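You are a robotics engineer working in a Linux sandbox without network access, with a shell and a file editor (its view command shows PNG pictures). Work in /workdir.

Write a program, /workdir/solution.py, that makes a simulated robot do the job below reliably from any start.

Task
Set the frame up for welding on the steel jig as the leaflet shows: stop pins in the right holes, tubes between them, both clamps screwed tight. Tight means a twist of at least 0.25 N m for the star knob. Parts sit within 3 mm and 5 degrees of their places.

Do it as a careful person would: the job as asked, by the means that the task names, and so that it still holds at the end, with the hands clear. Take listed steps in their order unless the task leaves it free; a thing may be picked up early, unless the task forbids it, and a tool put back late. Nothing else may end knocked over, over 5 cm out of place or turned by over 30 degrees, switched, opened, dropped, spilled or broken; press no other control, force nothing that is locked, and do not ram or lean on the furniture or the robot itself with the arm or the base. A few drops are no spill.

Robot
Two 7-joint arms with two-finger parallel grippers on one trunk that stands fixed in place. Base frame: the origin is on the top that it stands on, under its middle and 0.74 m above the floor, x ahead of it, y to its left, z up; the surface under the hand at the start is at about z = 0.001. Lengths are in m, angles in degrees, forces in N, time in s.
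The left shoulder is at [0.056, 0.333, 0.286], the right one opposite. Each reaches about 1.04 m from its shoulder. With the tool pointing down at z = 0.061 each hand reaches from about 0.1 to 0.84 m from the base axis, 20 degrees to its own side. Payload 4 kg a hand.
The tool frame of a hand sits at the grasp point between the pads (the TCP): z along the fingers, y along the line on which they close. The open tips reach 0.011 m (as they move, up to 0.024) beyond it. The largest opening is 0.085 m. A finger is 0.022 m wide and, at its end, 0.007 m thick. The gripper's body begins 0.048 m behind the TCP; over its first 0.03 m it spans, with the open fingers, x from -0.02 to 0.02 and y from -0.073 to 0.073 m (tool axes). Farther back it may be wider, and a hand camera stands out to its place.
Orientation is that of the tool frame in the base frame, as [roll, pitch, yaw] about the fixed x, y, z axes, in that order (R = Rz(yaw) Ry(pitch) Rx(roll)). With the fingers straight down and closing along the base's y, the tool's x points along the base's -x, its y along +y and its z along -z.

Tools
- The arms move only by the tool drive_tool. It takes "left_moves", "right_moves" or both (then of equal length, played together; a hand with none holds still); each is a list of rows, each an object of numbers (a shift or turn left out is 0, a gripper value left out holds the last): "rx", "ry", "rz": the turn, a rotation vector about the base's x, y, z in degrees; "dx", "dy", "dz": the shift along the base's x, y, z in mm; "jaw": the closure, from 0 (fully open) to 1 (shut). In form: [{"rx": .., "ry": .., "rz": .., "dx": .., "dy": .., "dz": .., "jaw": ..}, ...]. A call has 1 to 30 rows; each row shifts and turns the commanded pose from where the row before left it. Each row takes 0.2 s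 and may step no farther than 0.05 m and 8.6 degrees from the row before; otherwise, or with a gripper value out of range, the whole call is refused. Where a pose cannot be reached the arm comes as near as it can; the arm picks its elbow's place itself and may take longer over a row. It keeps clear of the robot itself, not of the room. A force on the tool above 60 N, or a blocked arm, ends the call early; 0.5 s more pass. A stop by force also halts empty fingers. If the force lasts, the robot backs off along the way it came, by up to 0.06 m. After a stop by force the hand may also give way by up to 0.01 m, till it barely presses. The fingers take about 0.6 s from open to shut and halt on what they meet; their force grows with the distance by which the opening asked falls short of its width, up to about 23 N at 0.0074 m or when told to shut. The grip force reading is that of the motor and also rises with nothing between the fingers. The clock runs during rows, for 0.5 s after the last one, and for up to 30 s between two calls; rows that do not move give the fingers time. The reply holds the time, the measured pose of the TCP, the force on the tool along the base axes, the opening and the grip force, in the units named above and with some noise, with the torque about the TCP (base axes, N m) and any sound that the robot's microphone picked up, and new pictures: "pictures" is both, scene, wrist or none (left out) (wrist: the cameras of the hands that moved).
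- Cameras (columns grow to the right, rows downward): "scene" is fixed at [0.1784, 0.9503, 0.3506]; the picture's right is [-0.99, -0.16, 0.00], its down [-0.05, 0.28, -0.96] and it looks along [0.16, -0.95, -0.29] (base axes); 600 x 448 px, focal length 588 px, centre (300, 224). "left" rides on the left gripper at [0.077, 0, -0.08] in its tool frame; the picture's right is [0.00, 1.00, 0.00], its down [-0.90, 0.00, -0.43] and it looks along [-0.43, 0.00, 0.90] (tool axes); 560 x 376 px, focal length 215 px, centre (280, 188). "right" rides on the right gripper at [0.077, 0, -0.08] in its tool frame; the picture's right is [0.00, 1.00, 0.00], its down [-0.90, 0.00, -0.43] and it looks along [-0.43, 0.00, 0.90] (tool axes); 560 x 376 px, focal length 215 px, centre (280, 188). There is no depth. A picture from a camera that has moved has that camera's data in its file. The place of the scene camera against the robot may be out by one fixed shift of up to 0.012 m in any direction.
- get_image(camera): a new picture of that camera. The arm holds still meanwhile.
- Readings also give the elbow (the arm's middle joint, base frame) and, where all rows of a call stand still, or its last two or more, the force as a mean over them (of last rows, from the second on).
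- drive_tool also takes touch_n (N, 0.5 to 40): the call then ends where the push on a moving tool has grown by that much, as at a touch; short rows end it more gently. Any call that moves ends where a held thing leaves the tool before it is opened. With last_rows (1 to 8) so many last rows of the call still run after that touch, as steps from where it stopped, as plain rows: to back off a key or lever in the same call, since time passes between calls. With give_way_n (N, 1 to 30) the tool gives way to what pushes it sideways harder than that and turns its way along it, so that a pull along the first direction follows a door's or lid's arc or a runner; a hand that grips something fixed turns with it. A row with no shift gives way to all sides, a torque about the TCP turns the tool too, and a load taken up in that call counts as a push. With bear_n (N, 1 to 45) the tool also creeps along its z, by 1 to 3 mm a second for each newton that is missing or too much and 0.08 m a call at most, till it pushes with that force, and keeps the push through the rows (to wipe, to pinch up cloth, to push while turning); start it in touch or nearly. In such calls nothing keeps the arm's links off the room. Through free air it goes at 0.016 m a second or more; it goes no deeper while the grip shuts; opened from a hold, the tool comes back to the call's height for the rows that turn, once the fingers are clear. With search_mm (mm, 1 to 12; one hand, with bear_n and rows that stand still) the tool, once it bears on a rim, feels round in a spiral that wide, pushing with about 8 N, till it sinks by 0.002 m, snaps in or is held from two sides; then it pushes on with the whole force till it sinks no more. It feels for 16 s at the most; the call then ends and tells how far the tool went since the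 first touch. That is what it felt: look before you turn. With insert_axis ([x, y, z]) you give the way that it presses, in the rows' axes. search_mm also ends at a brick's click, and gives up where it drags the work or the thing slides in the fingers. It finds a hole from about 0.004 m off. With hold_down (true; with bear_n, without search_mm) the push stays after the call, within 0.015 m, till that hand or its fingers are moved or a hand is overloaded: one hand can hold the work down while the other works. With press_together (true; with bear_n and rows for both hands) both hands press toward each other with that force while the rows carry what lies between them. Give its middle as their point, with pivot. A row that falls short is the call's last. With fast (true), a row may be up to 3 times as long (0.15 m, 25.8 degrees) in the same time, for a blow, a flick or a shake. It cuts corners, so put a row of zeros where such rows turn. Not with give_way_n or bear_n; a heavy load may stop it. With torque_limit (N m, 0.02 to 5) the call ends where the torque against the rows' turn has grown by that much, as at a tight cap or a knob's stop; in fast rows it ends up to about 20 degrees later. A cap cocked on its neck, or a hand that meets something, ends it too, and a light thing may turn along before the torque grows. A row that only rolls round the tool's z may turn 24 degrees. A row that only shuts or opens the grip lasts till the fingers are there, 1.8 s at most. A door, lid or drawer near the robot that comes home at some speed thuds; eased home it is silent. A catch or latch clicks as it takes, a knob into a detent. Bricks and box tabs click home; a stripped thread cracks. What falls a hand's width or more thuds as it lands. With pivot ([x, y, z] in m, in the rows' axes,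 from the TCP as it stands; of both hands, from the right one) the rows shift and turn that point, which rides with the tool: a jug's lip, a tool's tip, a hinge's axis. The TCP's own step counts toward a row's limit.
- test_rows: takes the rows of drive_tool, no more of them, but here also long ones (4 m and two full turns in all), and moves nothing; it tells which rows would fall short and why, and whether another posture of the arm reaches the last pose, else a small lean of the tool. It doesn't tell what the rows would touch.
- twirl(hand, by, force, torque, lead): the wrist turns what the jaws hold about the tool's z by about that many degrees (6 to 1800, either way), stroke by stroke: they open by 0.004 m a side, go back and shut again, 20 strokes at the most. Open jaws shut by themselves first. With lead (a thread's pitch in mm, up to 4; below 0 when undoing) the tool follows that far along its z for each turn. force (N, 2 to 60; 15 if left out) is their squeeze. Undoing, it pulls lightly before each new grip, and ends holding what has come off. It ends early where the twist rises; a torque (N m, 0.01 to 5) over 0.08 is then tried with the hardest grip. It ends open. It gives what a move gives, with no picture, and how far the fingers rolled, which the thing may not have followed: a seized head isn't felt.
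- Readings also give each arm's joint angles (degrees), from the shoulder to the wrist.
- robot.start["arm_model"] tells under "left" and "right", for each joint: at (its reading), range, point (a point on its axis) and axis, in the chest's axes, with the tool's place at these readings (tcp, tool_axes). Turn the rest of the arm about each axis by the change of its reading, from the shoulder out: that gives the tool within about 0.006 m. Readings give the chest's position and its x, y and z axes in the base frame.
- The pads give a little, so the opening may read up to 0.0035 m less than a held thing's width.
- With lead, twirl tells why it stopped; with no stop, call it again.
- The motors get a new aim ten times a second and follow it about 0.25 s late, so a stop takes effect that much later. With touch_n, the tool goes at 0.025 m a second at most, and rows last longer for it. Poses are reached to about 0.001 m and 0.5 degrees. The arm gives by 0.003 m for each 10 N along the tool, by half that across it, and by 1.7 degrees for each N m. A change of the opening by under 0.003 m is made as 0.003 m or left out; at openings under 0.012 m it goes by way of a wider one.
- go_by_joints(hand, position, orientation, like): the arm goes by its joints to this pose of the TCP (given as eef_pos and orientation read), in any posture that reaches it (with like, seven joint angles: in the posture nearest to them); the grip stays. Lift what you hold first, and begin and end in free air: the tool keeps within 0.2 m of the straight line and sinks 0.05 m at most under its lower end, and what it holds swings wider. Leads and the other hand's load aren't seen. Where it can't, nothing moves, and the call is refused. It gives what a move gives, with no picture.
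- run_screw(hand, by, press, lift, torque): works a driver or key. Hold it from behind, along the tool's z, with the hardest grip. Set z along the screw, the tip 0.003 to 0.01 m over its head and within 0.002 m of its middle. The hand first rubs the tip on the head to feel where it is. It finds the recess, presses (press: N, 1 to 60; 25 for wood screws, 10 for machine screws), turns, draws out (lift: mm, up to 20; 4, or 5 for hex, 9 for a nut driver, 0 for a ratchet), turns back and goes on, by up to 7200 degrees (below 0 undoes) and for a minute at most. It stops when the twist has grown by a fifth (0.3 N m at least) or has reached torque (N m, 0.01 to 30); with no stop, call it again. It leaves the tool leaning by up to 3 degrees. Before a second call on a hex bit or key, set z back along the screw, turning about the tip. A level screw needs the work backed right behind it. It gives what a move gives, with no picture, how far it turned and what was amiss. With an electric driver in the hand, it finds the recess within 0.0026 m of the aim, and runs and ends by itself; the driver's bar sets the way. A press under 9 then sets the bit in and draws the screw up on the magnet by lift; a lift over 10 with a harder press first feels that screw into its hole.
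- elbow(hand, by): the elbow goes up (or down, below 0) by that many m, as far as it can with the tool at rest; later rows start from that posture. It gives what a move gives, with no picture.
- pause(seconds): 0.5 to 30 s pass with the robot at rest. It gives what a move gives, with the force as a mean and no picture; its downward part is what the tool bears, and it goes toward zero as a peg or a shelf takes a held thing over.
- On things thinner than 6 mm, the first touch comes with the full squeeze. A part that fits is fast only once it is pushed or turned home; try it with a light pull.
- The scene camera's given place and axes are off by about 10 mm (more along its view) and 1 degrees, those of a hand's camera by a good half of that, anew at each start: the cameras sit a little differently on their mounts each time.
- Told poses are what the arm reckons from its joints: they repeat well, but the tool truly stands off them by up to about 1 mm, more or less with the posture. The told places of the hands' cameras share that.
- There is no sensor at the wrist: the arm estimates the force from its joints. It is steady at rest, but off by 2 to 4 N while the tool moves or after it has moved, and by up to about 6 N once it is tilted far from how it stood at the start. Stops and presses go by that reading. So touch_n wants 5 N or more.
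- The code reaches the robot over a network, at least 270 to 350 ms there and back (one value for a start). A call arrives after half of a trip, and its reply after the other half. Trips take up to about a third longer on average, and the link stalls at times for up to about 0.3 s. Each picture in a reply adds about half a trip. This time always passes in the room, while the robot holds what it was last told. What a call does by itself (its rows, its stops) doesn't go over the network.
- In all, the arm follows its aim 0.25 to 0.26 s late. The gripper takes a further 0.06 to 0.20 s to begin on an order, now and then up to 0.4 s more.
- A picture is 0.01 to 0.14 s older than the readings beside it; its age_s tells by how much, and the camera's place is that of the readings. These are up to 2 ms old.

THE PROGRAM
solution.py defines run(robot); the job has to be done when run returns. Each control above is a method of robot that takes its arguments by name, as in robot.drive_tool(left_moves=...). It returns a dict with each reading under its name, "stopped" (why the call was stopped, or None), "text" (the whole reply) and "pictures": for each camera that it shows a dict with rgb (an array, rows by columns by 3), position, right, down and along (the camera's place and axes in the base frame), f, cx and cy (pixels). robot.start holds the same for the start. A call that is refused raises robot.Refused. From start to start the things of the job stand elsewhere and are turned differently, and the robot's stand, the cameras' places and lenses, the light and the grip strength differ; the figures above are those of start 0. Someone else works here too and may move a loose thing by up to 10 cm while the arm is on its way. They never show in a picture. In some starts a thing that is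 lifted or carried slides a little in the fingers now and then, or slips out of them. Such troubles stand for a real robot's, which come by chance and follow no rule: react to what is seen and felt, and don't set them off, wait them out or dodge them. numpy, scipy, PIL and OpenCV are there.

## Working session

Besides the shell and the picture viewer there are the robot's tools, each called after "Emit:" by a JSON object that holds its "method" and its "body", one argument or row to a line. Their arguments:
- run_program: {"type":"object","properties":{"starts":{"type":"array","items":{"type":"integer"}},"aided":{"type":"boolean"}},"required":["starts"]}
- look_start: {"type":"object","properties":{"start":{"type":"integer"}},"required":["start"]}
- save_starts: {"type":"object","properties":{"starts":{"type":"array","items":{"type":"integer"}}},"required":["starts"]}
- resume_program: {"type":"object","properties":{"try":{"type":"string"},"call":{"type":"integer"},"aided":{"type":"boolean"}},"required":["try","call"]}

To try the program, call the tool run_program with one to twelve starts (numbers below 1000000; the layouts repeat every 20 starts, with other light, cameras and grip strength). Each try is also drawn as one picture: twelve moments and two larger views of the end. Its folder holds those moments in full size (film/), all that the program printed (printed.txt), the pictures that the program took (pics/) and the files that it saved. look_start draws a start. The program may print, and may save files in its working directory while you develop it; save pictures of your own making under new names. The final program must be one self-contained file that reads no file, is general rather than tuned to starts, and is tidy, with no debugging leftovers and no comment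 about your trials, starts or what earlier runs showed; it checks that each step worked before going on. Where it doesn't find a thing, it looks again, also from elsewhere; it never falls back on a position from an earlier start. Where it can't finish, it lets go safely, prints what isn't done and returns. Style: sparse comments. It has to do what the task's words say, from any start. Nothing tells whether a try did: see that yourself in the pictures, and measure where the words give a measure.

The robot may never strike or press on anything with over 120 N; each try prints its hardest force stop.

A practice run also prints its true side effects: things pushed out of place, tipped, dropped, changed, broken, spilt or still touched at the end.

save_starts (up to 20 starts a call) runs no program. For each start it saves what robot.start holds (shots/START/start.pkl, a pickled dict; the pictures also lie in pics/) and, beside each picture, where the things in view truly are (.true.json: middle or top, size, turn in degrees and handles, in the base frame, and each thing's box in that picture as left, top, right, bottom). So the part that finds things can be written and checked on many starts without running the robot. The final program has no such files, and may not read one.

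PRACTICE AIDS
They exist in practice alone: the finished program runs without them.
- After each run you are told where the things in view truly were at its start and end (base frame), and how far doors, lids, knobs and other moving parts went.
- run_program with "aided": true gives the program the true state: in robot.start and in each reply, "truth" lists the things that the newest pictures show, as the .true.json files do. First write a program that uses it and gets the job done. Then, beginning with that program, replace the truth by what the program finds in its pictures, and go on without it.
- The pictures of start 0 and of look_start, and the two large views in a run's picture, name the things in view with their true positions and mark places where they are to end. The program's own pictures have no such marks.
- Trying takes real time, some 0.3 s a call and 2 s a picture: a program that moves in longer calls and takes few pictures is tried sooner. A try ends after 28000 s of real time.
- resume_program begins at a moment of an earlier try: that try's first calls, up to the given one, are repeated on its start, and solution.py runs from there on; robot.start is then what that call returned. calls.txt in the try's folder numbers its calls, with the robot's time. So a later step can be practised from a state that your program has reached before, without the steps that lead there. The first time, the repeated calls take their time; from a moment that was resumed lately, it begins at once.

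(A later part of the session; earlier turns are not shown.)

```bash
cd /workdir && cat src/25_fit.py src/20_vision.py; cat scratch/fn.sh scratch/sh.py scratch/off.py
```

```text
def facing(edges, toward):
    """Which edges show from a direction given in the part's frame."""
    a, b = (edges[:, 6:9] * toward).sum(1), (edges[:, 9:12] * toward).sum(1)
    return np.where(edges[:, 13] > 0, (a > 0) != (b > 0), np.maximum(a, b) > np.where(a == b, 0.3, 0.1))


class Fit:
    """A part's outline laid over one or more views."""

    def __init__(self, kind, T, views, boxes=()):
        self.kind, self.T, self.views, self.boxes = kind, T, views, boxes

    def visible(self, view):
        E, skin = self.kind.edges, self.kind.skin
        eye = apply(inv(self.T), view.p)
        keep = facing(E, unit(eye - E[:, :3]))
        for k, solid in enumerate(self.kind.solids):
            keep &= (E[:, 12] // 100 == k) | ~solid.hides(E[:, :3], eye)
        E, skin = E[keep], skin[(skin[:, 3:] * unit(eye - skin[:, :3])).sum(1) > 0.3]
        return [rows[view.shows(apply(self.T, rows[:, :3]), self.boxes)] for rows in (E, skin)]

    def variants(self, frame, x):
        moves = np.tile(np.eye(4), (len(x), 1, 1))
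        moves[:, :3, :3], moves[:, :3, 3] = Rotation.from_rotvec(x[:, 3:]).as_matrix(), x[:, :3]
        return frame @ moves @ inv(frame) @ self.T

    @staticmethod
    def pixels(view, poses, points):
        return view.project(points @ poses[..., :3, :3].swapaxes(-1, -2) + poses[..., None, :3, 3])

    def search(self, frame, spread):
        """Tries many nearby poses, ever closer round the best ones."""
        mean, shape = np.zeros(6), np.diag(spread)
        parts = [(view, *self.visible(view)) for view in self.views]
        for blur in (2, 2, 2, 1, 1, 1, 0):
            x = mean + CHANCE.standard_normal((400, 6)) @ shape
            poses, score = self.variants(frame, x), -0.002 * ((x / spread) ** 2).sum(1)
            for view, E, skin in parts:
                if len(E) and len(skin):
                    uv = self.pixels(view, poses, E[:, :3])
                    bins = direction_bin(self.pixels(view, poses, E[:, :3] + 0.001 * E[:, 3:6]) - uv)
                    u, v = np.clip(np.round(uv).astype(int), 0, view.arm.size - 1).T
                    score += view.edges[blur][bins, v.T, u.T].mean(1)
                    score += 0.4 * sample(view.tints[self.kind.colour], self.pixels(view, poses, skin[:, :3])).mean(1)
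            best = x[np.argsort(-score)[:30]]
            mean = best[:15].mean(0)
            shape = np.linalg.cholesky(1.5 * np.cov(best.T) + np.diag(spread / 50) ** 2).T
        self.T = self.variants(frame, best[:5].mean(0)[None])[0]
        return self

    def offsets(self, view, E, reach):
        """For each edge point: its normal in the picture, the way to the nearest edge, that edge's strength."""
        uv = self.pixels(view, self.T, E[:, :3])
        along = unit(self.pixels(view, self.T, E[:, :3] + 0.001 * E[:, 3:6]) - uv)
        normal = along[:, ::-1] * (1, -1)
        steps = np.arange(-reach - 3, reach + 3.01, 0.25)
        lines = uv[:, None] + normal[:, None] * steps[:, None]
        profile = sum(sample(view.rgb, lines + k * along[:, None]) for k in (-1, 0, 1)) / 3
        slope = np.linalg.norm(ndimage.gaussian_filter1d(profile, 2.5, axis=1, order=1), axis=2) * 4
        peaks = (slope >= np.roll(slope, 1, 1)) & (slope >= np.roll(slope, -1, 1)) & (np.abs(steps) <= reach)
        slope /= profile.mean((1, 2))[:, None] + 0.3
        at = (peaks * slope / (slope + 0.1) / (1 + (steps / reach) ** 2)).argmax(1)
        return normal, steps[at], (slope * peaks)[np.arange(len(E)), at]

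    def settle(self, frame, spread):
        """Draws the outline onto the nearest edges and rates the result."""
        total = np.zeros(6)
        for reach in (2.5, 2, 1.5, 1.5):
            poses = self.variants(frame, np.vstack([np.zeros(6), np.eye(6) * 1e-5]))
            A, b, w = [np.diag(0.4 / spread)], [-total * 0.4 / spread], []
            for view in self.views:
                E = self.visible(view)[0]
                if len(E):
                    normal, offset, strength = self.offsets(view, E, reach)
                    uv = self.pixels(view, poses, E[:, :3])
                    A.append(((uv[1:] - uv[0]) * normal).sum(2).T / 1e-5)
                    b.append(offset)
                    w.append(ramp(strength, 0.02, 0.1))
            A, b, w, x = np.vstack(A), np.concatenate(b), np.concatenate([np.ones(6), *w]), np.zeros(6)
            for _ in range(4):
                weight = w / np.hypot(1, (A @ x - b) / (0.3 * reach) * (np.arange(len(b)) >= 6))
                x = np.linalg.lstsq(A * weight[:, None], b * weight, rcond=None)[0]
            self.T, total = self.variants(frame, x[None])[0], total + x
        return self.rate()

    def clarity(self, E):
        """How surely edges show: less in the shade at the foot, hardly where a neighbour lies flush."""
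        up = self.T[2, :3]
        below = apply(self.T, E[:, :3]) - UP * 0.003
        flush = np.any([box.distance(below) < 0.0025 for box in self.boxes], axis=0) & (E[:, 9:12] @ up > 0.98)
        foot = ((E[:, 6:9] + E[:, 9:12]) @ up < -0.5) & (E[:, 13] == 0)
        return np.where(flush, 0, np.where(foot, 0.3, 1))

    def rate(self):
        """Sets how much of the part shows, how well its edges agree and how well its colour does."""
        E = self.kind.edges
        upper = E[facing(E, self.T[2, :3] + 0.001) & (np.abs(E[:, 3:6] @ self.T[2, :3]) < 0.7), 12]
        upper = [n for n in np.unique(upper) if (upper == n).sum() > 3]
        rows, tints = [np.zeros((0, 4))], [np.zeros(1)]
        for k, view in enumerate(self.views):
            E, skin = self.visible(view)
            if len(E):
                _, offset, strength = self.offsets(view, E, 1.5)
                hits = ramp(strength, 0.025, 0.05) * ramp(np.abs(offset), 1.5, 0.9)
                rows.append(np.c_[np.full(len(E), k), E[:, 12], hits, self.clarity(E)])
                tints.append(sample(view.tints[self.kind.colour], self.pixels(view, self.T, skin[:, :3])))
        source, number, hits, weight = np.vstack(rows).T
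        by_view = [source == k for k in range(len(self.views)) if (source == k).sum() > 12]
        groups = [group for group in [number == n for n in upper] + by_view if weight[group].sum() > 1.5]
        self.shown = np.mean([(number == n).sum() > 1 for n in upper]) * (len(by_view) >= min(len(self.views), 2))
        self.match = hits @ weight / max(weight.sum(), 8)
        worst = min((np.average(hits[group], weights=weight[group]) for group in groups), default=0)
        self.agreement = (self.match + worst) / 2
        self.evidence = (hits - 0.6) @ weight
        self.tint = np.concatenate(tints).mean()
        self.good = self.agreement > 0.6 and self.tint > max(1.05 - self.agreement, 0.2) and self.shown > 0.5
        return self

    def refine(self, spread, frame=None):
        """Spread: how far the pose may be out, in mm and degrees, along the frame's axes."""
        if frame is None:
            frame = pose(apply(self.T, self.kind.middle), heading(self.T[:, 0]))
        spread = np.r_[np.array(spread[:3]) / 1000, np.radians(spread[3:])] + 1e-6
        return self.search(frame, spread).settle(frame, spread)


def candidates(view, kind, stance, floor, middle, radius, most):
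    """Scores and likely poses of a part that stands in a given way on a level floor, from one view."""
    cell = 0.003 if kind.slender else 0.002
    E = kind.edges[facing(kind.edges, stance[2, :3] + 0.001)]
    E = E[(np.abs(E[:, 3:6] @ stance[2, :3]) < 0.7) & (E[:, 12] < 100)]
    rim, along = apply(stance, E[:, :3]), E[:, 3:6] @ stance[:3, :3].T
    skin = apply(stance, kind.skin[kind.skin[:, 3:] @ stance[2, :3] > 0.6, :3])[:24]
    reach = np.linalg.norm(rim[:, :2], axis=1).max()
    pad, n = int(reach / cell) + 2, 2 * int(radius / cell)
    steps = (np.arange(n + 2 * pad) - n / 2 - pad) * cell
    grid = np.dstack(np.meshgrid(steps + middle[0], steps + middle[1], floor + rim[:, 2].mean()))
    uv, hidden = view.project(grid), ~view.shows(grid)
    tint = sample(view.tints[kind.colour], uv) * ~hidden
    if tint.sum() < 30:
        return []
    edges = np.array([cv2.dilate(m, np.ones((2, 2))) for m in edge_maps(sample(view.rgb, uv))])
    edges[:, hidden], tint[hidden] = 0.3, 0.3
    span = 360 / sum(abs((stance @ S @ inv(stance))[2, 2] - 1) < 1e-6 for S in kind.symmetries)
    best, best_yaw = np.zeros((n, n)), np.zeros((n, n))

    def window(image, point):
        u, v = np.round(point[:2] / cell).astype(int) + pad
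        return image[v:v + n, u:u + n]

    for yaw in np.arange(0, span, np.degrees(1.6 * cell / reach)):
        R = turn(UP, yaw).T
        score = (sum(window(edges[k], p) for p, k in zip(rim @ R, direction_bin(along @ R))) / len(rim)
                 * sum(window(tint, p) for p in skin @ R) / len(skin))
        best_yaw[score > best], best = yaw, np.maximum(best, score)
    peaks = np.argwhere((best == ndimage.maximum_filter(best, int(0.024 / cell))) & (best > 0.2))
    peaks = sorted(map(tuple, peaks), key=lambda at: -best[at])[:most]
    return [(best[v, u], pose((*grid[v + pad, u + pad, :2], floor), best_yaw[v, u]) @ stance) for v, u in peaks]


def sample(image, uv):
    """Bilinear samples of an image at any array of pixel places."""
    flat = np.reshape(uv, (-1, 2)).astype(np.float32)
    n = len(flat)
    flat = np.pad(flat, ((0, 1024 - n % 1024), (0, 0))).reshape(-1, 1024, 2)
    out = cv2.remap(image, flat, None, cv2.INTER_LINEAR, borderMode=cv2.BORDER_REPLICATE)
    return out.reshape(-1, *image.shape[2:])[:n].reshape(*np.shape(uv)[:-1], *image.shape[2:])


def edge_maps(rgb):
    """How clear an edge runs through each pixel, for eight directions of its normal."""
    smooth = cv2.GaussianBlur(np.log(rgb + 0.3), (0, 0), 0.8)
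    du, dv = (cv2.Sobel(smooth, -1, *order, scale=0.125) for order in ((1, 0), (0, 1)))
    uu, uv, vv = (du * du).mean(2), (du * dv).mean(2), (dv * dv).mean(2)
    strength, angle = np.sqrt(uu + vv), np.arctan2(2 * uv, uu - vv)
    strength = ramp(strength / (strength + 0.03), 0.2, 0.85)
    return np.array([strength * ramp(np.cos(angle - k * np.pi / 4), 0.4, 0.9) for k in range(8)], np.float32)


def direction_bin(along):
    return np.round(np.arctan2(along[..., 0], -along[..., 1]) * 8 / np.pi).astype(int) % 8


class Camera:
    """A hand camera, placed by the tool's pose and its own seat on the hand."""

    def __init__(self, arm, tool, gap, screens):
        self.arm, self.tool = arm, tool
        self.screens = screens + [box.moved(tool) for box in finger_boxes(gap)]
        self.seat(arm.eye)

    def seat(self, eye):
        T = self.tool @ eye
        self.p, self.R = T[:3, 3], T[:3, :3]

    def project(self, points):
        q = (points - self.p) @ self.R
        return q[..., :2] / np.maximum(q[..., 2:], 1e-3) * self.arm.focal + self.arm.centre

    def onto(self, uv, z):
        x = (uv - self.arm.centre) / self.arm.focal
        d = np.concatenate([x, np.ones_like(x[..., :1])], -1) @ self.R.T
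        return self.p + d * (z - self.p[2]) / np.minimum(d[..., 2:], -1e-3)

    def inside(self, uv, margin=3):
        return ((uv >= margin) & (uv <= self.arm.size - 1 - margin)).all(-1)

    def shows(self, points, boxes=()):
        clear = self.inside(self.project(points))
        for box in [*self.screens, *boxes]:
            clear[clear] = ~box.hides(points[clear], self.p)
        return clear


class View(Camera):
    def __init__(self, arm, picture, screens):
        super().__init__(arm, arm.at, arm.gap, screens)
        self.raw = np.asarray(picture['rgb'], np.float32)

    @cached_property
    def rgb(self):
        return self.raw / self.arm.white.astype(np.float32)

    @cached_property
    def tints(self):
        """How much each pixel looks like each material."""
        r, g, b = cv2.GaussianBlur(self.rgb, (0, 0), 0.8).transpose(2, 0, 1) + 0.03
        light, red, blue = (r + g + b) / 3, np.log(r / g), np.log(b / g)
        green = ramp(red, -0.05, -0.1) * ramp(blue, -0.03, -0.08)
        grey = (1 - green) * ramp(red, 0.2, 0.12) * ramp(blue, -0.32, -0.22)
        return dict(green=green, red=ramp(red, 0.4, 0.6),
                    black=grey * (0.45 * ramp(light, 1.3, 1.0) + 0.55 * ramp(light, 0.8, 0.6)),
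                    brass=ramp(blue, -0.48, -0.66) * ramp(red, 0.5, 0.38),
                    steel=grey * (0.5 * ramp(light, 0.3, 0.6) + 0.5 * ramp(light, 1.05, 1.3)))

    @cached_property
    def edges(self):
        """Edge maps, from sharp to widely smeared."""
        maps = edge_maps(self.rgb)
        return [maps] + [np.array([cv2.GaussianBlur(cv2.dilate(m, np.ones((n, n))), (0, 0), n / 2) for m in maps])
                         for n in (3, 7)]


def find_jig(view):
    """The pose of the hole pattern in one picture and the number of holes that agree with it."""
    cell, n = 0.0025, 400
    origin = view.p[:2] - cell * n / 2
    grid = np.stack(np.meshgrid(*[np.arange(n) * cell] * 2, indexing='ij'), -1) + origin
    uv = view.project(np.dstack([grid, np.full((n, n), PLATE_Z)]))
    grey = sample(view.raw.mean(2), uv) + 5
    rim = np.zeros((15, 15), np.uint8)
    rim[tuple((7.5 + ring(5.6, 24)).astype(int).T)] = 1
    dark = 1 - cv2.blur(grey, (3, 3)) / cv2.erode(cv2.blur(grey, (2, 2)), rim)
    dark = cv2.dilate(np.clip(dark / 0.4, 0, 1) * view.inside(uv), np.ones((2, 2)))
    best = -1, None
    for yaw in np.arange(-30, 31, 1.5):
        steps = np.round(apply(pose(yaw=yaw), HOLES)[:, :2] / cell).astype(int)
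        score = sum(dark[80 + i:n - 80 + i, 80 + j:n - 80 + j] for i, j in steps)
        i, j = np.unravel_index(cv2.GaussianBlur(score, (0, 0), 1).argmax(), score.shape)
        if score[i, j] > best[0]:
            best = score[i, j], pose((*grid[i + 80, j + 80], PLATE_Z), yaw)
    return best[1], best[0]


def find_holes(view, jig, slack=0.0):
    """The holes that show whole: their places on the jig and their centres in the picture."""
    grey = view.raw.mean(2)
    centres = apply(jig, HOLES)
    if slack:
        steps = np.arange(-slack, slack + 1e-6, 0.001)
        shifts = np.stack(np.meshgrid(steps, steps, [0]), -1).reshape(-1, 1, 3)
        seen = centres[view.inside(view.project(centres), 15)]
        darkness = sample(cv2.GaussianBlur(grey, (0, 0), 2), view.project(seen + shifts)).sum(1)
        centres = centres + shifts[darkness.argmin()]
    spokes = np.c_[ring(1, 24), np.zeros(24)]
    radii = np.arange(0.002, 0.0145, 0.0002)
    places, pixels = [], []
    for place, centre in zip(HOLES, centres):
        for _ in range(3):
            uv = view.project(centre + spokes[:, None] * radii[:, None])
            profile = sample(grey, uv)
            plate = np.median(profile[:, -8:], axis=1)
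            level = np.median(plate)
            if (not view.inside(uv).all() or plate.std() > 0.15 * level or level < 25
                    or np.percentile(profile[:, :10], 30) > 0.6 * level):
                break
            slope = ndimage.gaussian_filter1d(profile, 2, axis=1, order=1)
            last = len(radii) - 1 - (profile < 0.8 * plate[:, None])[:, ::-1].argmax(1)
            near = np.abs(np.arange(len(radii)) - last[:, None] + 1) <= 7
            rim = spokes[:, :2] * radii[np.where(near, slope, 0).argmax(1), None]
            weight = np.ones(24)
            for _ in range(4):
                A = np.c_[2 * rim, np.ones(24)] * weight[:, None]
                x = np.linalg.lstsq(A, (rim ** 2).sum(1) * weight, rcond=None)[0]
                radius = np.sqrt(max(x[2] + x[:2] @ x[:2], 0))
                error = np.linalg.norm(rim - x[:2], axis=1) - radius
                weight = 1 / np.hypot(1, error / 0.0003)
            centre = centre + np.r_[x[:2], 0]
        else:
            if 0.0062 < radius < 0.009 and np.percentile(np.abs(error), 80) < 0.0006:
                places.append(place)
                pixels.append(view.project(centre))
    return np.reshape(places, (-1, 3)), np.reshape(pixels, (-1, 2))


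def calibrate(views, eye, jig):
    """The camera's seat on the hand and the jig's pose, from several views of the holes."""
    def unpack(x):
        return eye @ twist(x[:6]), jig @ pose((x[6], x[7], 0), np.degrees(x[8]))

    def misfit(x):
        seat, plate = unpack(x)
        errors = [x[:6] * np.repeat((20, 10), 3)]
        for view, (places, pixels) in zip(views, holes):
            view.seat(seat)
            errors.append((view.onto(pixels, PLATE_Z) - apply(plate, places))[:, :2].ravel() * 1000)
        return np.concatenate(errors)

    for slack in (0.02, 0.0):
        holes = [find_holes(view, jig, slack) for view in views]
        fit = least_squares(misfit, np.zeros(9), loss='soft_l1', f_scale=0.4, x_scale=0.01)
        eye, jig = unpack(fit.x)
        misfit(np.zeros(9))
    good = sum(len(places) >= 6 for places, _ in holes) >= 3 and np.median(np.abs(fit.fun)) < 0.4
    return eye, jig, good


def register(view, jig):
    """The jig's pose as this one view has it."""
    places, pixels = find_holes(view, jig)
    seen = view.onto(pixels, PLATE_Z)
    trust = np.minimum(0.15 / np.linalg.norm(seen - view.p, axis=1), 1)[:, None] ** 2

    def moved(x):
        return jig @ pose((x[0], x[1], 0), x[2] * 300)

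    def misfit(x):
        return np.r_[x * 400, ((seen - apply(moved(x), places))[:, :2] * trust).ravel() * 1000]

    return moved(least_squares(misfit, np.zeros(3), loss='soft_l1', f_scale=0.3, x_scale=0.001).x)


def plate_colour(views, jig):
    spots = apply(jig, HOLES[(HOLES[:, 0] < 0.09) & (HOLES[:, 1] < 0.14)] + (0.025, 0.025, 0))
    return np.median(np.vstack([sample(v.raw, v.project(spots[v.shows(spots)])) for v in views]), 0)
show () { grep -v -e '  part' -e homed -e '# joints' -e 'fit identify' -e 'down False' runs/$1/log.txt | awk -F'[[ ]' -v a=$2 -v b=$3 '$2>=a && $2<=b' | sed 's/ on the jig//; s/np.float64//g; s/ t0.0)/)/g' | cut -c1-${4:-200}; }
import sys,glob; sys.path.insert(0,'/workdir/scratch')
from off import *
import PIL.Image
def sheet(ims,out,cols=3):
    h,w=ims[0].shape[:2]; ims=[cv2.resize(i,(w,h)) for i in ims]; ims+= [ims[0]*0]*(-len(ims)%cols)
    PIL.Image.fromarray(np.vstack([np.hstack(ims[i:i+cols]) for i in range(0,len(ims),cols)])).save(out)
def V(run,n): return mkview(glob.glob(f'/workdir/runs/{run}/v{int(n):04d}_*.pkl')[0])
def P(T): return '(%.1f %.1f %.1f y%.1f t%.1f)' % (*(T[:3, 3] * 1000), heading(T[:, 0]), np.degrees(np.arccos(np.clip(T[2, 2], -1, 1))))
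if __name__=='__main__':
    ims=[]
    for a in sys.argv[1:]:
        run,ns=a.split(':')
        for n in ns.split(','):
            im=draw(V(run,n),sc=1); cv2.putText(im,f'{run} {n}',(5,15),0,.5,(255,255,0)); ims.append(im)
    sheet(ims,'/workdir/scratch/sh.png',3 if len(ims)>4 else 2)
import pickle,glob,sys,time,types
sys.path.insert(0,'/workdir'); sys.path.insert(0,'/workdir/scratch')
import importlib.util
exec("".join(open(f).read() for f in sorted(glob.glob("/workdir/src/[0-9]*.py"))))
from mont import mont
np.set_printoptions(precision=3,suppress=True,linewidth=200)
K={k.name:k for k in KINDS}
def mkview(f,white=None):
    d=pickle.load(open(f,'rb'))
    rgb=cv2.imdecode(d['png'],1) if 'png' in d else d['rgb']
    arm=types.SimpleNamespace(at=d['tool'],gap=d['gap'],eye=d['eye'],name=d['arm'],white=d.get('white',white),focal=d['f'],centre=d['centre'],size=np.array([560,376]),jig=d['jig'])
    v=View(arm,dict(rgb=rgb),[Box(*b) for b in d['bodies']]); v.d=d
    return v
def draw(v,fits=(),sc=2,mask=False):
    im=cv2.resize((255*(v.raw/255)**.8).astype(np.uint8),None,fx=sc,fy=sc,interpolation=cv2.INTER_CUBIC)
    if mask:
        uv=np.dstack(np.meshgrid(np.arange(0,560,4.),np.arange(0,376,4.)))
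        for u,w in uv[~v.shows(v.onto(uv,0.0))]: cv2.circle(im,(int(u*sc),int(w*sc)),1,(255,0,255),-1)
    for f,c in fits:
        E,_=f.visible(v)
        for u,w in f.pixels(v,f.T,E[:,:3]): cv2.circle(im,(int(round(((u+.5)*sc-.5)*4)),int(round(((w+.5)*sc-.5)*4))),4,c,-1,cv2.LINE_AA,2)
    return im
import json
def truth_of(s):
    th={}
    for f in glob.glob(f'/workdir/shots/{s%20}/pics/*.true.json'):
        for t in json.load(open(f))['things']: th[tuple(t['centre'])]=t
    return list(th.values())
def world(v):
    """A Job as it stood when the view was taken."""
    j=Job.__new__(Job); d=v.d
    class Fake:
        Refused=Exception; start=pickle.load(open('/workdir/shots/0/start.pkl','rb'))
    Job.__init__(j,Fake); j.jig=d['wjig']; j.rack=d['rack'] and Box(*d['rack']); j.leaflet=(-.22,.22)
    j.parts=[Part(K[n],T,False) for n,T,h in d['parts'] if not h]
    return j
def zoom(im,v,p,sc,w=210):
    u,x=(v.project(np.array(p))*sc).astype(int); im=np.pad(im,((w,w),(w,w),(0,0))); u=np.clip(u,0,im.shape[1]-2*w); x=np.clip(x,0,im.shape[0]-2*w)
    return im[x:x+2*w,u:u+2*w].copy()
```

```bash
cd /workdir && cat src/15_parts.py src/40_bench.py; cat src/dev_log.py
```

```text
def prism_edges(outline, low, high, bevel=(0, 0), caps=(1, -1)):
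    """Points on a prism's edges: place, direction, the two faces' normals, edge number, curved side."""
    curved = len(outline) > 4
    along = np.c_[unit(np.roll(outline, -1, 0) - outline), np.zeros(len(outline))]
    out = np.cross(along, UP)
    rows = []
    for i, (a, b) in enumerate(zip(outline, np.roll(outline, -1, 0))):
        n = 1 if curved else int(np.clip(np.linalg.norm(b - a) / 0.003, 3, 16))
        for cap in caps:
            number = i * 4 // len(outline) + 5 * (cap + 1)
            inset, z = (bevel[1], high) if cap > 0 else (bevel[0], low)
            rows += [(*(a + s * (b - a) - inset * out[i, :2]), z, *along[i], *out[i], *(cap * UP), number, 0)
                     for s in 0.06 + 0.88 * (np.arange(n) + 0.5) / n]
        n = min(int((high - low) / 0.004), 8 if curved else 3)
        rows += [(*a, low + (high - low) * s, *UP, *out[i - 1], *out[i], 20 + i * (not curved), curved)
                 for s in (np.arange(n) + 0.5) / max(n, 1)]
    return np.array(rows)


class Kind:
    """The shape of one sort of part; its frame lies in the face that it rests on when in place."""

    def __init__(self, name, count, colour, prisms, marks, symmetries, stances, sides):
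        self.name, self.count, self.colour, self.symmetries = name, count, colour, np.array(symmetries)
        self.solids, edges, skin, balls = [], [], [], []
        for outline, low, high, *bevel in prisms:
            middle, half = (outline.max(0) + outline.min(0)) / 2, np.ptp(outline, axis=0) / 2
            round_off = 0.005 * (len(outline) > 4)
            self.solids.append(Box(pose((*middle, (low + high) / 2)),
                                   np.r_[half, (high - low) / 2] - round_off, round_off))
            edges.append(prism_edges(outline, low, high, *bevel))
            rim = edges[-1][edges[-1][:, 11] > 0.5][::2]
            for cap, z in ((1, high), (-1, low)):
                skin += [(*(p[:2] - 0.004 * p[6:8]), z, *(cap * UP)) for p in rim]
            skin += [(*p[:2], (low + high) / 2, *p[6:9]) for p in rim]
            corners = outline[::2] if round_off else np.vstack([rim[:, :2], outline])
            balls += [(*p, z, 0) for p in corners for z in (low, high)]
        for k, solid in enumerate(self.solids):
            edges = [rows if j == k else rows[solid.distance(rows[:, :3]) > 1e-5] for j, rows in enumerate(edges)]
        for outline, face in marks:
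            rows = prism_edges(outline, 0, 0, caps=(1,))
            rows[:, :3], rows[:, 3:6] = apply(face, rows[:, :3]), rows[:, 3:6] @ face[:3, :3].T
            rows[:, 6:12], rows[:, 12] = np.tile(face[:3, 2], 2), 0
            edges.append(rows)
        self.edges = np.vstack([rows + np.eye(14)[12] * 100 * k for k, rows in enumerate(edges)])
        self.skin, self.balls = np.array(skin), np.array(balls)
        self.middle = UP * (self.balls[:, 2].min() + self.balls[:, 2].max()) / 2
        self.length = np.ptp(self.balls[:, 0])
        self.slender = self.length > 0.1
        self.stances = [SAME] + [self.standing(turn((1, 0, 0), roll)) for roll in stances]
        self.twins = self.lookalikes()
        self.grips = [grip for side in sides for grip in self.grips_from(*side)]
        self.grip_axes = np.array([grip.T[:3, 2] for grip in self.grips])

    def lookalikes(self):
        """The turns of the part that leave its main body where it is."""
        body, twins = self.solids[0].T, []
        for roll, yaw in product(range(0, 360, 90 if self.colour == 'steel' else 180), (0, 180)):
            twin = body @ pose(R=turn((1, 0, 0), roll) @ turn(UP, yaw)) @ inv(body)
            if not any(np.allclose(twin, other @ S) for other in twins for S in self.symmetries):
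                twins.append(twin)
        return twins

    def standing(self, R):
        return pose(-UP * (self.balls[:, :3] @ R[2]).min(), R=R)

    def releases(self):
        """The ways to let the part go on the bench top, each with the stance that it falls into."""
        tips = (0, 38, -38) if self.slender else (0,)
        stances = self.stances[1:] if self is PIN else self.stances
        return [(self.standing(turn((1, 0, 0), tip) @ stance[:3, :3]), stance) for stance in stances for tip in tips]

    def grips_from(self, cost, frame, width, depth, leans):
        """Poses of the tool in the part's frame, each with a cost and the part's width there."""
        offsets = [s for s in (0, 0.02, -0.02, 0.04, -0.04, 0.06, -0.06) if abs(s) < 0.3 * self.length]
        flips = (0,) if any(np.allclose(S, HALF) for S in self.symmetries) else (0, 180)
        for flip, lean, offset, short in product(flips, leans, offsets, (0, 0.004, 0.008, 0.012, 0.015)):
            if depth - short > (-0.006 if self.slender else 0):
                R = tool_axes(flip, lean)
                tcp = np.array([offset, 0, 0]) + R[:, 2] * (depth - short - tip_reach(width))
                yield Grip(cost + abs(offset) * 80 + short * 250, frame @ pose(tcp, R=R), width)

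    def slants(self, T):
        """For each grip, how near to straight down the tool can be at a part that lies at T."""
        down = -(T @ self.symmetries)[:, 2, :3] @ self.grip_axes.T
        return np.degrees(np.arccos(np.clip(down.max(0), -1, 1)))

    def tilt(self, T):
        """How far from upright a part lies."""
        return np.degrees(np.arccos(np.clip((T @ self.symmetries)[:, 2, 2].max(), -1, 1)))

    def alike(self, A, B):
        """The pose that looks like A and is turned least from B."""
        if self is PIN:
            M = A[:3, :3].T @ B[:3, :3]
            return A @ pose(yaw=heading((M[0, 0] + M[1, 1], M[1, 0] - M[0, 1])))
        return max(A @ self.symmetries, key=lambda T: np.trace(T[:3, :3].T @ B[:3, :3]))

    def level(self, mm):
        """The spread of a search among level poses."""
        return mm, mm, 0, 0, 0, mm * 0.1 / self.length if self.slender else 12

    def loose(self, mm):
        yaw = self.level(mm)[5]
        return mm, mm, mm, 2.5 * mm, 2 * yaw if self.slender else 10, yaw

    def boxes(self, T):
        return [solid.moved(T) for solid in self.solids]


def mitred(length):
    return np.array([(-length / 2, -0.0125), (length / 2, -0.0125),
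                     (length / 2 - 0.025, 0.0125), (0.025 - length / 2, 0.0125)])


def oblong(x, y, middle=(0, 0)):
    return np.array([(-x, -y), (x, -y), (x, y), (-x, y)]) / 2 + middle


def turned_over(height, axis):
    return pose((0, 0, height), R=turn(axis, 180))


def rolled(height, degrees):
    return pose((0, 0, height), R=turn((1, 0, 0), degrees))


Grip = namedtuple('Grip', 'cost T width')
SAME, HALF = np.eye(4), pose(yaw=180)
ALONG, ALL_ROUND = range(-60, 61, 15), range(-180, 180, 15)
STAR = ring(1, 36) * np.tile([0.0208, 0.0203, 0.0183, 0.0181, 0.0183, 0.0203], 6)[:, None]
TUBE_SIDES = [(0, rolled(0.0125, a), 0.025, 0.0095, ALONG) for a in (0, 90, 180, 270)]

PIN = Kind('stop pin', 8, 'brass',
           prisms=[(ring(0.0125, 24), 0, 0.038, (0, 0.0017)), (ring(0.0075, 24), -0.02, 0, (0.001, 0))],
           marks=[], symmetries=[pose(yaw=a) for a in range(0, 360, 15)], stances=(90, 180),
           sides=[(0, rolled(0.02, 0), 0.025, 0.0145, ALL_ROUND)]
           + [(4, rolled(0.009, a), 0.058, 0.0095, [0]) for a in (90, 270)])
LONG = Kind('long tube', 2, 'steel', prisms=[(mitred(0.272), 0, 0.025)],
            marks=[(oblong(0.0134, 0.009, (0, 0.008)), rolled(0.025, 0)),
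                   (oblong(0.0134, 0.004), shifted(rolled(0.023, -90), (0, 0.0125, 0)))],
            symmetries=[SAME], stances=(90, 270, 180), sides=TUBE_SIDES)
SHORT = Kind('short tube', 2, 'steel', prisms=[(mitred(0.172), 0, 0.025)], marks=[],
             symmetries=[SAME, turned_over(0.025, (0, 1, 0))], stances=(90, 270), sides=TUBE_SIDES)
CROSS = Kind('cross tube', 1, 'steel',
             prisms=[(oblong(0.122, 0.025), 0, 0.025)]
             + [(oblong(0.008, 0.012, (x, 0)), 0.023, 0.025) for x in (-0.065, 0.065)],
             marks=[], symmetries=[SAME, HALF], stances=(90, 180), sides=TUBE_SIDES)
BAR = Kind('clamp bar', 2, 'red', prisms=[(oblong(0.168, 0.028), 0, 0.015)],
           marks=[(ring(0.0055, 12), face) for face in (rolled(0.015, 0), rolled(0, 180))],
           symmetries=[SAME, HALF, turned_over(0.015, (0, 1, 0)), turned_over(0.015, (1, 0, 0))], stances=(90,),
           sides=[(0, rolled(0.0075, 0), 0.028, 0.0045, ALONG), (0, rolled(0.0075, 90), 0.015, 0.0095, ALONG)])
KNOB = Kind('star knob', 2, 'black', prisms=[(STAR, 0.012, 0.027), (ring(0.011, 24), 0, 0.012)],
            marks=[(ring(0.0053, 12), face) for face in (rolled(0.027, 0), rolled(0, 180))],
            symmetries=[pose(yaw=a) for a in range(0, 360, 60)], stances=(52, 90, 180),
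            sides=[(a / 100, pose((0, 0, 0.0195), a), 0.0405, 0.0095, ALL_ROUND) for a in (0, 15, 30, 45)]
            + [(4, rolled(0.0135, a), 0.027, 0.0095, (-15, 0, 15, 30)) for a in (90, 270)])
KINDS = [PIN, LONG, SHORT, CROSS, BAR, KNOB]


class Part:
    def __init__(self, kind, T, strayed):
        self.kind, self.T, self.strayed = kind, T, strayed

    @property
    def middle(self):
        return apply(self.T, self.kind.middle)

    @property
    def level(self):
        return np.abs(self.T[2, :3]).max() > 0.99999


class Bench:
    """What is known of the work place, and the moves among its things."""
    CELL = 0.005

    def __init__(self, robot):
        self.link = Link(robot)
        self.arms = self.link.arms
        self.jig = self.rack = None
        self.leaflet = -0.32, 0.32
        self.parts = []
        self.cells = np.dstack([*np.mgrid[-0.55:0.42:self.CELL, -0.65:0.8:self.CELL]])
        self.bare = np.zeros(self.cells.shape[:2], bool)
        self.outline = np.zeros((1, 1, 2), np.int32)

    def stands(self):
        """The leaflet stand behind the jig, and the room kept for the next work place's."""
        if self.jig is None:
            return []
        slope = pose(R=turn((0, 1, 0), 27)) @ pose((0.08, 0, 0.14))
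        return [Box(self.jig @ pose((0.165, (a + b) / 2, -PLATE_Z)) @ slope, (0.08, (b - a) / 2, 0.165))
                for a, b in (self.leaflet, (0.57, 1.05))]

    def plate(self):
        return Box(self.jig @ pose((0, 0, -PLATE_Z / 2)), (0.125, 0.175, PLATE_Z / 2))

    def fittings(self):
        """The jig's two studs and the lugs that bolt it down."""
        return ([Box(self.jig @ pose((0, y, 0)), (0.004, 0.004, STUD_Z - PLATE_Z)) for y in (-0.05, 0.05)]
                + [Box(self.jig @ pose((0, 0, -PLATE_Z)), (0.02, 0.191, 0.005))])

    def things(self, without=None):
        """What a part may rest on, besides the bench top."""
        skipped = [without] + [arm.held for arm in self.arms]
        return ([self.plate()] + [self.rack] * (self.rack is not None)
                + [box for part in self.parts if part not in skipped for box in part.kind.boxes(part.T)])

    def obstacles(self, without=None):
        fixed = [Box(pose((0, 0, -0.5)), (3, 3, 0.5))] + self.link.trunk()
        if self.jig is None:
            return fixed + [Box(pose((0.95, 0, 0)), (0.5, 3, 0.28)), Box(pose((1.12, 0, 0)), (0.5, 3, 3))]
        wall = Box(self.jig @ pose((0.85, 0, 0)), (0.5, 3, 3))
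        return fixed + [wall] + self.stands() + self.fittings() + self.things(without)

    def floor(self, z=0.0):
        """The cells of the bench top, in the base frame."""
        return apply(self.jig, np.dstack([self.cells, np.full(self.bare.shape, z - PLATE_Z)]))

    def cell_of(self, points):
        at = np.round((apply(inv(self.jig), points)[..., :2] - self.cells[0, 0]) / self.CELL).astype(int)
        return tuple(np.moveaxis(np.clip(at, 0, np.array(self.bare.shape) - 1), -1, 0))

    def way(self, arm, A, B, roll, gaps, load, grasp, links=()):
        """The lowest route from A to B that passes everything, or None."""
        balls, margin = np.vstack([hand_balls(gap) for gap in gaps]), 0.015
        obstacles = [*self.obstacles(load), Box(SAME, (3, 3, 0.025)), *links]
        if load:
            points = load.kind.balls
            balls = np.vstack([balls, np.c_[apply(inv(grasp), points[:, :3]), points[:, 3]]])
            margin = 0.007 + 0.03 * load.kind.length
        for height in np.arange(max(min(A[2, 3], B[2, 3]), 0.05), 0.42, 0.012):
            for pace in (1, 3, 1 / 3):
                path = arm.route(A, B, height, roll, pace)
                across = [T for P, Q in zip(path[:-2], path[1:-1]) for T in (P, (P + Q) / 2, Q)]
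                if (all(0.247 < arm.posture(T)[1] < 0.732 for T in path)
                        and clearance(balls, across, obstacles) > margin):
                    return path
        return None

    def travel(self, arm, T, gap=None):
        """Takes a hand, with what it holds, to a pose; tells whether it found a way."""
        other = self.link.other(arm)
        if T is not self.rest(arm):
            self.park(other)
        for again in (False, True):
            gaps = arm.gap, arm.gap if gap is None else gap
            path = self.way(arm, arm.aim, T, arm.roll(), gaps, arm.held, arm.grasp, other.links())
            if path and arm.reaches(path):
                arm.move(path, 0.03 if arm.held else 0.048, gap)
                if not arm.held and arm.swivel() > 25:
                    arm.straighten()
                return True
            if arm.held or again or arm.swivel() < 8 or not arm.straighten():
                break
        return False

    @lru_cache
    def rest(self, arm):
        return pose(arm.foot + turn(UP, 62 * arm.side) @ (0.41, 0, 0.29), R=tool_axes(62 * arm.side + 180))

    def park(self, arm):
        rest = self.rest(arm)
        if apart(arm.aim, rest)[0] > 0.02 and not (self.travel(arm, rest) or arm.straighten(rest)):
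            raise Trouble(f'the {arm.name} arm cannot get out of the way')

    def withdraw(self, arm, by):
        for way, length in product((away(arm.aim), -arm.aim[:3, 2]), (by, 0.06, 0.04)):
            T = shifted(arm.aim, way * length)
            if 0.247 < arm.posture(T)[1] < 0.73 and clearance(WRIST, T, self.obstacles()) > 0 and arm.reaches([T]):
                return arm.move(T)
        arm.shift(away(arm.aim) * 0.04)


import pickle, time, traceback
np.set_printoptions(precision=4, suppress=True, linewidth=200)
_log = open('log.txt', 'w'); _S = {}
def L(*a):
    print(f"[{_S['rec'].n} {_S['rec'].clock:.0f}s]", *a, file=_log, flush=True)
def P(T):
    if T is None: return 'None'
    return '(%.1f %.1f %.1f y%.1f t%.1f)' % (*(T[:3, 3] * 1000), heading(T[:, 0]), np.degrees(np.arccos(np.clip(T[2, 2], -1, 1))))
class Rec:
    def __init__(s, robot):
        s._r = robot; s.start = robot.start; s.Refused = robot.Refused; s.n = 0; s.clock = 0; _S['rec'] = s; s.truth = None
    def __getattr__(s, name):
        def call(**kw):
            s.n += 1
            try: r = getattr(s._r, name)(**kw)
            except s.Refused as e:
                L('  # REFUSED', name, str(e)[:300]); raise
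            s.clock = r.get('clock', s.clock); s.truth = r.get('truth') or s.truth
            extra = [l for l in r['text'].split('\n') if l and not l.startswith(('left_', 'right_', 'chest', 'clock', 'right joints', 'left joints', 'taken', 'stops so')) and 'as much as was asked' not in l]
            if name == 'test_rows' and 'short' in r['text'] or name not in ('test_rows', 'go_by_joints') and extra: L('  #', name, str(extra)[:300])
            if name == 'go_by_joints': L('  # joints', kw['hand'], np.round(kw['like']), r[kw['hand'] + '_joint angles'], r['stopped'])
            return r
        return call
def _wrap(cls, name, after, before=None):
    f = getattr(cls, name)
    def g(self, *a, **k):
        if before: before(self, *a, **k)
        try: r = f(self, *a, **k)
        except (Trouble, Stuck) as t:
            if not getattr(t, 'said', 0): L('TROUBLE in', name, ':', t); t.said = 1; _S.setdefault('troubles', []).append(f"{_S['rec'].n}:{str(t)[:60]}")
            raise
        after(self, r, *a, **k); return r
    setattr(cls, name, g)
def _who(*skip):
    return [f.name for f in traceback.extract_stack() if f.name not in ('g', '_who', '<listcomp>', '<lambda>', '<genexpr>') + skip][-1]
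def _dump(job, view, arm):
    who = _who('_dump', 'look', 'look_at')
    n = _S['rec'].n; _S['view'] = n
    pickle.dump(dict(png=cv2.imencode('.png', view.raw.astype(np.uint8))[1], f=arm.focal, centre=arm.centre, tool=view.tool, gap=arm.gap, eye=arm.eye, arm=arm.name, jig=arm.jig, white=arm.white, wjig=job.jig,
                     bodies=[(b.T, b.half, b.radius) for b in job.screens(arm)], truth=_S['rec'].truth, held=arm.held and arm.held.kind.name, grasp=arm.grasp, leaflet=job.leaflet, bare=np.packbits(job.bare),
                     slots=[s.part and job.parts.index(s.part) if s.part in job.parts else None for s in job.slots],
                     foot=arm.foot, shoulder=arm.shoulder, tight=[s.tight for s in job.slots], rack=job.rack and (job.rack.T, job.rack.half), parts=[(p.kind.name, p.T, p is arm.held) for p in job.parts]), open(f'v{n:04d}_{who}.pkl', 'wb'))
    if who not in ('insert', 'place', 'close_on'): L('  view', who, arm.name, view.p.round(3), np.round(arm.read('joint angles')).astype(int))
def _terr(kind, T):
    tr = [t for t in _S['rec'].truth or [] if t['name'] == kind.name]
    if not tr: return ''
    m = apply(T, kind.middle); t = min(tr, key=lambda t: np.linalg.norm(m - t['centre']))
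    return f"err{((m - t['centre']) * 1000).round(1)} yaw{t['yaw']} tilt{t.get('tilt')}" if np.linalg.norm(m - t['centre']) < 0.1 else 'no truth'
def _fit(f, r, *a, **k):
    who = _who('_fit', 'fit')
    if who not in ('scan', 'sightings') and (who != 'identify' or f.agreement > 0.55) and not (who == 'measure' and f.good and f.agreement > 0.8):
        L('   fit', who, f.kind.name, P(f.T), 'sh%.2f m%.2f ag%.2f ti%.2f' % (f.shown, f.match, f.agreement, f.tint), _terr(f.kind, f.T))
_wrap(Lookout, 'look', _dump); _wrap(Fit, 'refine', _fit)
_wrap(Lookout, 'calibrate', lambda j, r, arm: L('calibrated', arm.name, len(r), P(arm.jig), arm.eye[:3, 3], arm.white))
_wrap(Lookout, 'find_the_leaflet', lambda j, r, v: L('leaflet', np.round(j.leaflet, 3)))
_wrap(Lookout, 'survey', lambda j, r: [L('  part', p.kind.name, P(p.T), _terr(p.kind, p.T)) for p in j.parts if not p.strayed and p.kind is not PIN] and L('missing', [(k.name, j.missing(k)) for k in KINDS if j.missing(k)]))
_wrap(Bench, 'travel', lambda j, r, arm, T, gap=None: r or L('  no travel', arm.name, P(T), arm.read('joint angles')))
def _plan(r): return r and (r.arm.name, 'pick', P(r.pick.T), 'drop', P(r.drop.T), 'gap', round(r.pick.gap, 4), 'cost', round(r.cost, 1), 'G', r.grip.T[:3, 3].round(3))
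_wrap(Handler, 'plan', lambda j, r, part, *a, **k: _who() != 'detour' and L('plan', part.kind.name, P(part.T), _plan(r)))
_wrap(Handler, 'detour', lambda j, r, part, *a, **k: L('DETOUR', part.kind.name, P(part.T), _plan(r)))
_wrap(Handler, 'pick', lambda j, r, part, plan: L('pick', r, 'gap', plan.arm.gap, plan.arm.read('wrist_force')))
_wrap(Lookout, 'in_hand', lambda j, r, arm, kind, v: L('  in hand', r, P(inv(arm.grasp)), 'jig', P(inv(arm.jig) @ register(v, arm.jig))))
_wrap(Lookout, 'seek', lambda j, r, kind, near, *a: L('SEEK', kind.name, near.round(3), r and (P(r.T), _terr(kind, r.T))))
_wrap(Lookout, 'sightings', lambda j, r, kind, *a: L('  sightings', len(r), [(P(f.T), round(f.agreement, 2)) for f in r[:2]]))
def _home(a, r, T, h): _S['seat'] = T; L('  homed', ((a.at[:3, 3] - T[:3, 3]) * 1000).round(1), rotvec(a.at[:3, :3] @ T[:3, :3].T).round(2), np.round(a.read('joint angles')).astype(int))
_wrap(Arm, 'home_in', _home)
def _shift(a, r, by, **o):
    if 'touch_n' in o and a.held and 'seat' in _S: L('  down', r, ((a.at[:3, 3] - _S['seat'][:3, 3]) * 1000).round(1), a.read('wrist_force'))
_wrap(Arm, 'shift', _shift)
def _state(j):
    pass
_wrap(Job, 'inspect', lambda j, r, slots, *a: L('INSPECT', [(s.kind.name[:5], P(inv(s.nominal) @ s.found) if s.part else 'OUT') for s in slots]))
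_wrap(Job, 'tighten', lambda j, r, slot: L('TIGHT', slot, slot.tight, P(slot.found)))
_wrap(Job, 'fill', lambda *a, **k: None, lambda j, slot: L('==', slot, 'try', slot.tries, 'cpu', round(time.process_time())))
_wrap(Handler, 'shun', lambda j, r, arm, T: L('  SHUN', _who(), arm.name, P(T)))
_wrap(Handler, 'ways_out', lambda j, r, part: L('  ways out', part.kind.name, len(r), r[:2]))
_wrap(Handler, 'drag_clear', lambda j, r, part: L('DRAG', part.kind.name, r))
_wrap(Job, 'twirl', lambda j, r, arm, axis, *a: L('  twirled', a, ((inv(arm.jig) @ arm.at)[:3, 3] * 1000).round(1), arm.gap))
_wrap(Job, 'work_in', lambda j, r, arm, h: L('  WORKED IN', round(h * 1000, 1), ((arm.at[:3, 3] - _S['seat'][:3, 3]) * 1000).round(1), arm.read('wrist_force')))
for _n in ('insert', 'place', 'free_hands', 'set_down', 'take', 'work', 'stand_clear'): _wrap(Job, _n, lambda *a, **k: None)
_run = run
def run(robot):
    rec = Rec(robot); t = time.process_time()
    try: _run(rec)
    except Exception: L(traceback.format_exc()); raise
    finally: L('end, cpu', round(time.process_time() - t)); print('clock', rec.clock, 'calls', rec.n, _S.get('troubles'))
```

```bash
cd /workdir && ls runs/024_start5154/pics/*.png | sed 's/.*\///' | sort -n | tr '\n' ' '; echo; sed -n 1,5p runs/024_start5154/calls.txt | cut -c1-200; cat runs/024_start5154/pics/070_right.json; grep -n "view\|part\|missing" runs/023_start1454/log.txt | head -50 | cut -c1-200
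```

```text
000_left.png 000_right.png 000_scene.png 010_right.png 013_right.png 017_right.png 023_right.png 026_right.png 030_right.png 040_left.png 044_left.png 049_left.png 053_left.png 056_left.png 060_left.png 070_right.png 081_left.png 093_right.png 097_right.png 105_left.png 114_left.png 125_left.png 129_left.png 138_left.png 148_left.png 152_left.png 160_left.png 170_left.png 174_left.png 182_left.png 192_left.png 198_left.png 206_left.png 216_left.png 219_left.png 227_left.png 238_left.png 241_left.png 248_left.png 259_left.png 262_left.png 270_left.png 280_left.png 283_left.png 289_left.png 292_left.png 305_left.png 308_left.png 313_left.png 317_left.png 329_left.png 335_left.png 340_left.png 344_left.png 359_left.png 365_right.png 371_right.png 374_right.png 388_right.png 392_right.png 397_right.png 400_right.png 410_right.png 418_left.png 423_left.png 426_left.png 437_left.png 440_left.png 443_left.png 447_left.png 451_left.png 454_left.png 457_left.png 462_left.png 467_left.png 470_left.png 482_left.png 485_left.png 488_left.png 491_left.png 494_left.png 498_left.png 502_left.png 506_left.png 509_left.png 513_left.png 516_left.png 519_left.png 522_left.png 525_left.png 529_left.png 533_left.png 536_left.png 539_left.png 542_left.png 545_left.png 549_left.png 552_left.png 555_left.png 559_left.png 562_left.png 566_left.png 569_left.png 572_left.png 575_left.png 579_left.png 585_left.png 588_left.png 591_left.png 594_left.png 597_left.png 601_left.png 607_left.png 611_left.png 614_left.png 617_left.png 620_left.png 625_left.png 628_left.png 631_left.png 634_left.png 637_left.png 640_left.png 644_left.png 648_left.png 651_left.png 654_left.png 657_left.png 661_left.png 664_left.png 667_left.png 670_left.png 675_left.png 679_left.png 683_left.png 694_left.png 698_left.png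 702_left.png 705_left.png 709_left.png 713_left.png 717_left.png 721_left.png 725_left.png 730_left.png 734_left.png 739_left.png 742_left.png 745_left.png 748_left.png 751_left.png 754_left.png 758_left.png 762_left.png 765_left.png 768_left.png 771_left.png 774_left.png 777_left.png 780_left.png 783_left.png 787_left.png 799_left.png 802_left.png 805_left.png 808_left.png 811_left.png 814_left.png 817_left.png 821_left.png 826_left.png 829_left.png 833_left.png 837_left.png 840_left.png 844_left.png 847_left.png 851_left.png 857_left.png 860_left.png 863_left.png 866_left.png 869_left.png 873_left.png 877_left.png 880_left.png 884_left.png 887_left.png 891_left.png 895_left.png 899_left.png 902_left.png 905_left.png 908_left.png 911_left.png 922_left.png 925_left.png 928_left.png 932_left.png 935_left.png 938_left.png 942_left.png 946_left.png 949_left.png 952_left.png 955_left.png 958_left.png 961_left.png 964_left.png 967_left.png 971_left.png 980_left.png 983_left.png 1002_left.png 1005_left.png 1008_left.png 1011_left.png 1014_left.png 1017_left.png 1021_left.png 1032_left.png 1042_left.png 1051_left.png 1054_left.png 1057_left.png 1060_left.png 1064_left.png 1067_left.png 1070_left.png 1075_left.png 1078_left.png 1082_left.png 1094_left.png 1097_left.png 1101_left.png 1105_left.png 1108_left.png 1111_left.png 1115_left.png 1119_left.png 1123_left.png 1126_left.png 1129_left.png 1133_left.png 1136_left.png 1140_left.png 1143_left.png 1146_left.png 1149_left.png 1152_left.png 1155_left.png 1159_left.png 1162_left.png 1170_right.png 1177_left.png 1181_left.png 1184_left.png 1192_right.png 1195_right.png 1203_left.png 
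1 1.3 s drive_tool
2 2.4 s drive_tool
3 2.9 s test_rows
4 7.3 s drive_tool
5 9.5 s go_by_joints
{"position": [0.4376, -0.2685, 0.3692], "right": [1.0, 0.001, 0.0029], "down": [0.0008, -0.9956, 0.0935], "along": [0.003, -0.0935, -0.9956], "f": 215.0, "cx": 280.0, "cy": 188.0, "age_s": 0.032}2:[8 14s]   view find_the_jig right [0.386 0.05  0.415] [ 44  13  12  94 -22  64  65]
3:[11 20s]   view calibrate right [ 0.18  -0.007  0.28 ] [ 54  16  -4 109   1  55 114]
4:[14 24s]   view calibrate right [0.28  0.229 0.23 ] [66 41  8 76 -6 63 65]
6:[18 32s]   view calibrate right [ 0.488 -0.034  0.32 ] [35 22  0 92  0 66  0]
7:[21 36s]   view calibrate right [0.454 0.029 0.23 ] [ 55  33   9  92  -6  56 -55]
8:[24 41s]   view calibrate right [ 0.34  -0.148  0.28 ] [  65   15   25  112   -8   54 -107]
12:[31 62s]   view calibrate left [0.342 0.178 0.279] [  39   13   -2  114    1   53 -116]
13:[34 65s]   view calibrate left [0.428 0.345 0.23 ] [ 10  15   3 122  -1  42 -59]
15:[38 74s]   view calibrate left [ 0.295 -0.143  0.32 ] [62 23 -2 90  0 67  0]
16:[41 78s]   view calibrate left [ 0.408 -0.147  0.23 ] [ 41  41 -11  78   8  62  54]
17:[44 82s]   view calibrate left [0.373 0.115 0.279] [  9  21 -19 103   8  57 107]
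20:[47 90s]   view survey left [0.498 0.436 0.359] [-6 12 13 95 -3 73 19]
21:[50 101s]   view survey left [ 0.406 -0.179  0.358] [ 43  26 -17  84   8  52  -1]
23:[54 110s]   view survey left [ 0.181 -0.25   0.36 ] [73 22 -2 88 -6 51 19]
26:[62 136s]   view survey right [0.205 0.03  0.36 ] [ 44  16  -2 101 -20  69 112]
27:[65 140s]   view survey right [0.205 0.311 0.36 ] [ 68  36   3  68 -19  65  61]
29:[72 160s]   view survey left [0.622 0.517 0.36 ] [-25  23 -14  88  15  51 -24]
30:[72 160s]   part long tube (351.2 342.0 0.0 y177.1 t0.0) 
31:[72 160s]   part long tube (393.4 -118.0 0.0 y-2.5 t0.0) 
32:[72 160s]   part short tube (444.1 -188.6 0.0 y3.4 t0.0) 
33:[72 160s]   part short tube (422.1 -257.2 -0.0 y-1.9 t0.0) 
34:[72 160s]   part clamp bar (272.4 -263.4 -0.0 y111.8 t0.0) 
35:[72 160s]   part cross tube (441.2 -352.3 -0.0 y174.6 t0.0) 
36:[72 160s]   part clamp bar (105.6 -184.7 0.0 y18.6 t0.0) 
37:[72 160s]   part star knob (89.9 453.9 -0.0 y36.0 t0.0) 
38:[72 160s]   part star knob (616.3 441.5 -0.0 y49.9 t0.0) 
39:[72 160s] missing []
42:[75 165s]   view pick left [0.459 0.449 0.206] [-22  21 -12 116   7  43 -41]
53:[96 199s]   view pick left [0.387 0.353 0.206] [-16  14  -1 127   0  39  66]
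63:[116 231s]   view pick left [0.454 0.346 0.205] [-24  28 -19 105  12  48 104]
77:[144 270s]   view pick left [0.278 0.342 0.205] [-32   8 -15 136   3  36 111]
83:[159 300s]   view seek right [0.309 0.333 0.297] [ 63  41  -1  71 -10  50  31]
86:[166 322s]   view find_near left [0.4   0.472 0.24 ] [-20  10   2 123   0  47  -8]
98:[169 330s]   view pick left [0.329 0.454 0.205] [-15   7   4 136  -1  36 -34]
108:[189 361s]   view pick left [0.532 0.439 0.205] [-26  29 -11 103   7  49  30]
118:[209 391s]   view pick left [0.327 0.414 0.205] [-46  11 -17 132   5  37  72]
128:[229 419s]   view pick left [0.46  0.422 0.205] [-31  23 -13 114   7  44  52]
138:[249 447s]   view pick left [0.366 0.402 0.205] [-42  18 -20 123   9  40  87]
149:[272 486s]   view pick right [ 0.472 -0.123  0.25 ] [ 32  22   0 108   0  50 -35]
163:[298 528s]   view pick left [0.413 0.335 0.232] [-14  10 -14 126   4  44   1]
181:[324 570s]   view pick right [ 0.524 -0.185  0.195] [  3  31 -24 109  18  44 -34]
196:[350 612s]   view pick right [ 0.502 -0.26   0.194] [ -5  27 -22 117  16  40 -29]
211:[375 646s]   view pick right [ 0.52  -0.36   0.196] [-18  28 -19 114  14  40 -16]
224:[400 694s]   view pick left [ 0.293 -0.323  0.176] [70 54  0 58  0 68 -2]
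236:[421 727s]   view pick left [ 0.185 -0.162  0.157] [ 81  39   9  92 -26  52 -76]
250:[443 763s]   view pick left [0.66  0.488 0.183] [-11  45   1  76   0  60 -38]
263:[466 798s]   view inspect left [ 0.39  -0.03   0.258] [ 39  18  -4 117 -11  27  27]
279:[484 1053s]   view tighten right [0.451 0.119 0.273] [ 60  42   8  66  -6  72 -79]
284:[490 1070s]   view pick left [0.083 0.548 0.141] [-79  23  11 135  -9  53   1]
302:[526 1328s]   view tighten right [0.449 0.011 0.273] [ 58  32  13  86  -8  63 -75]
```

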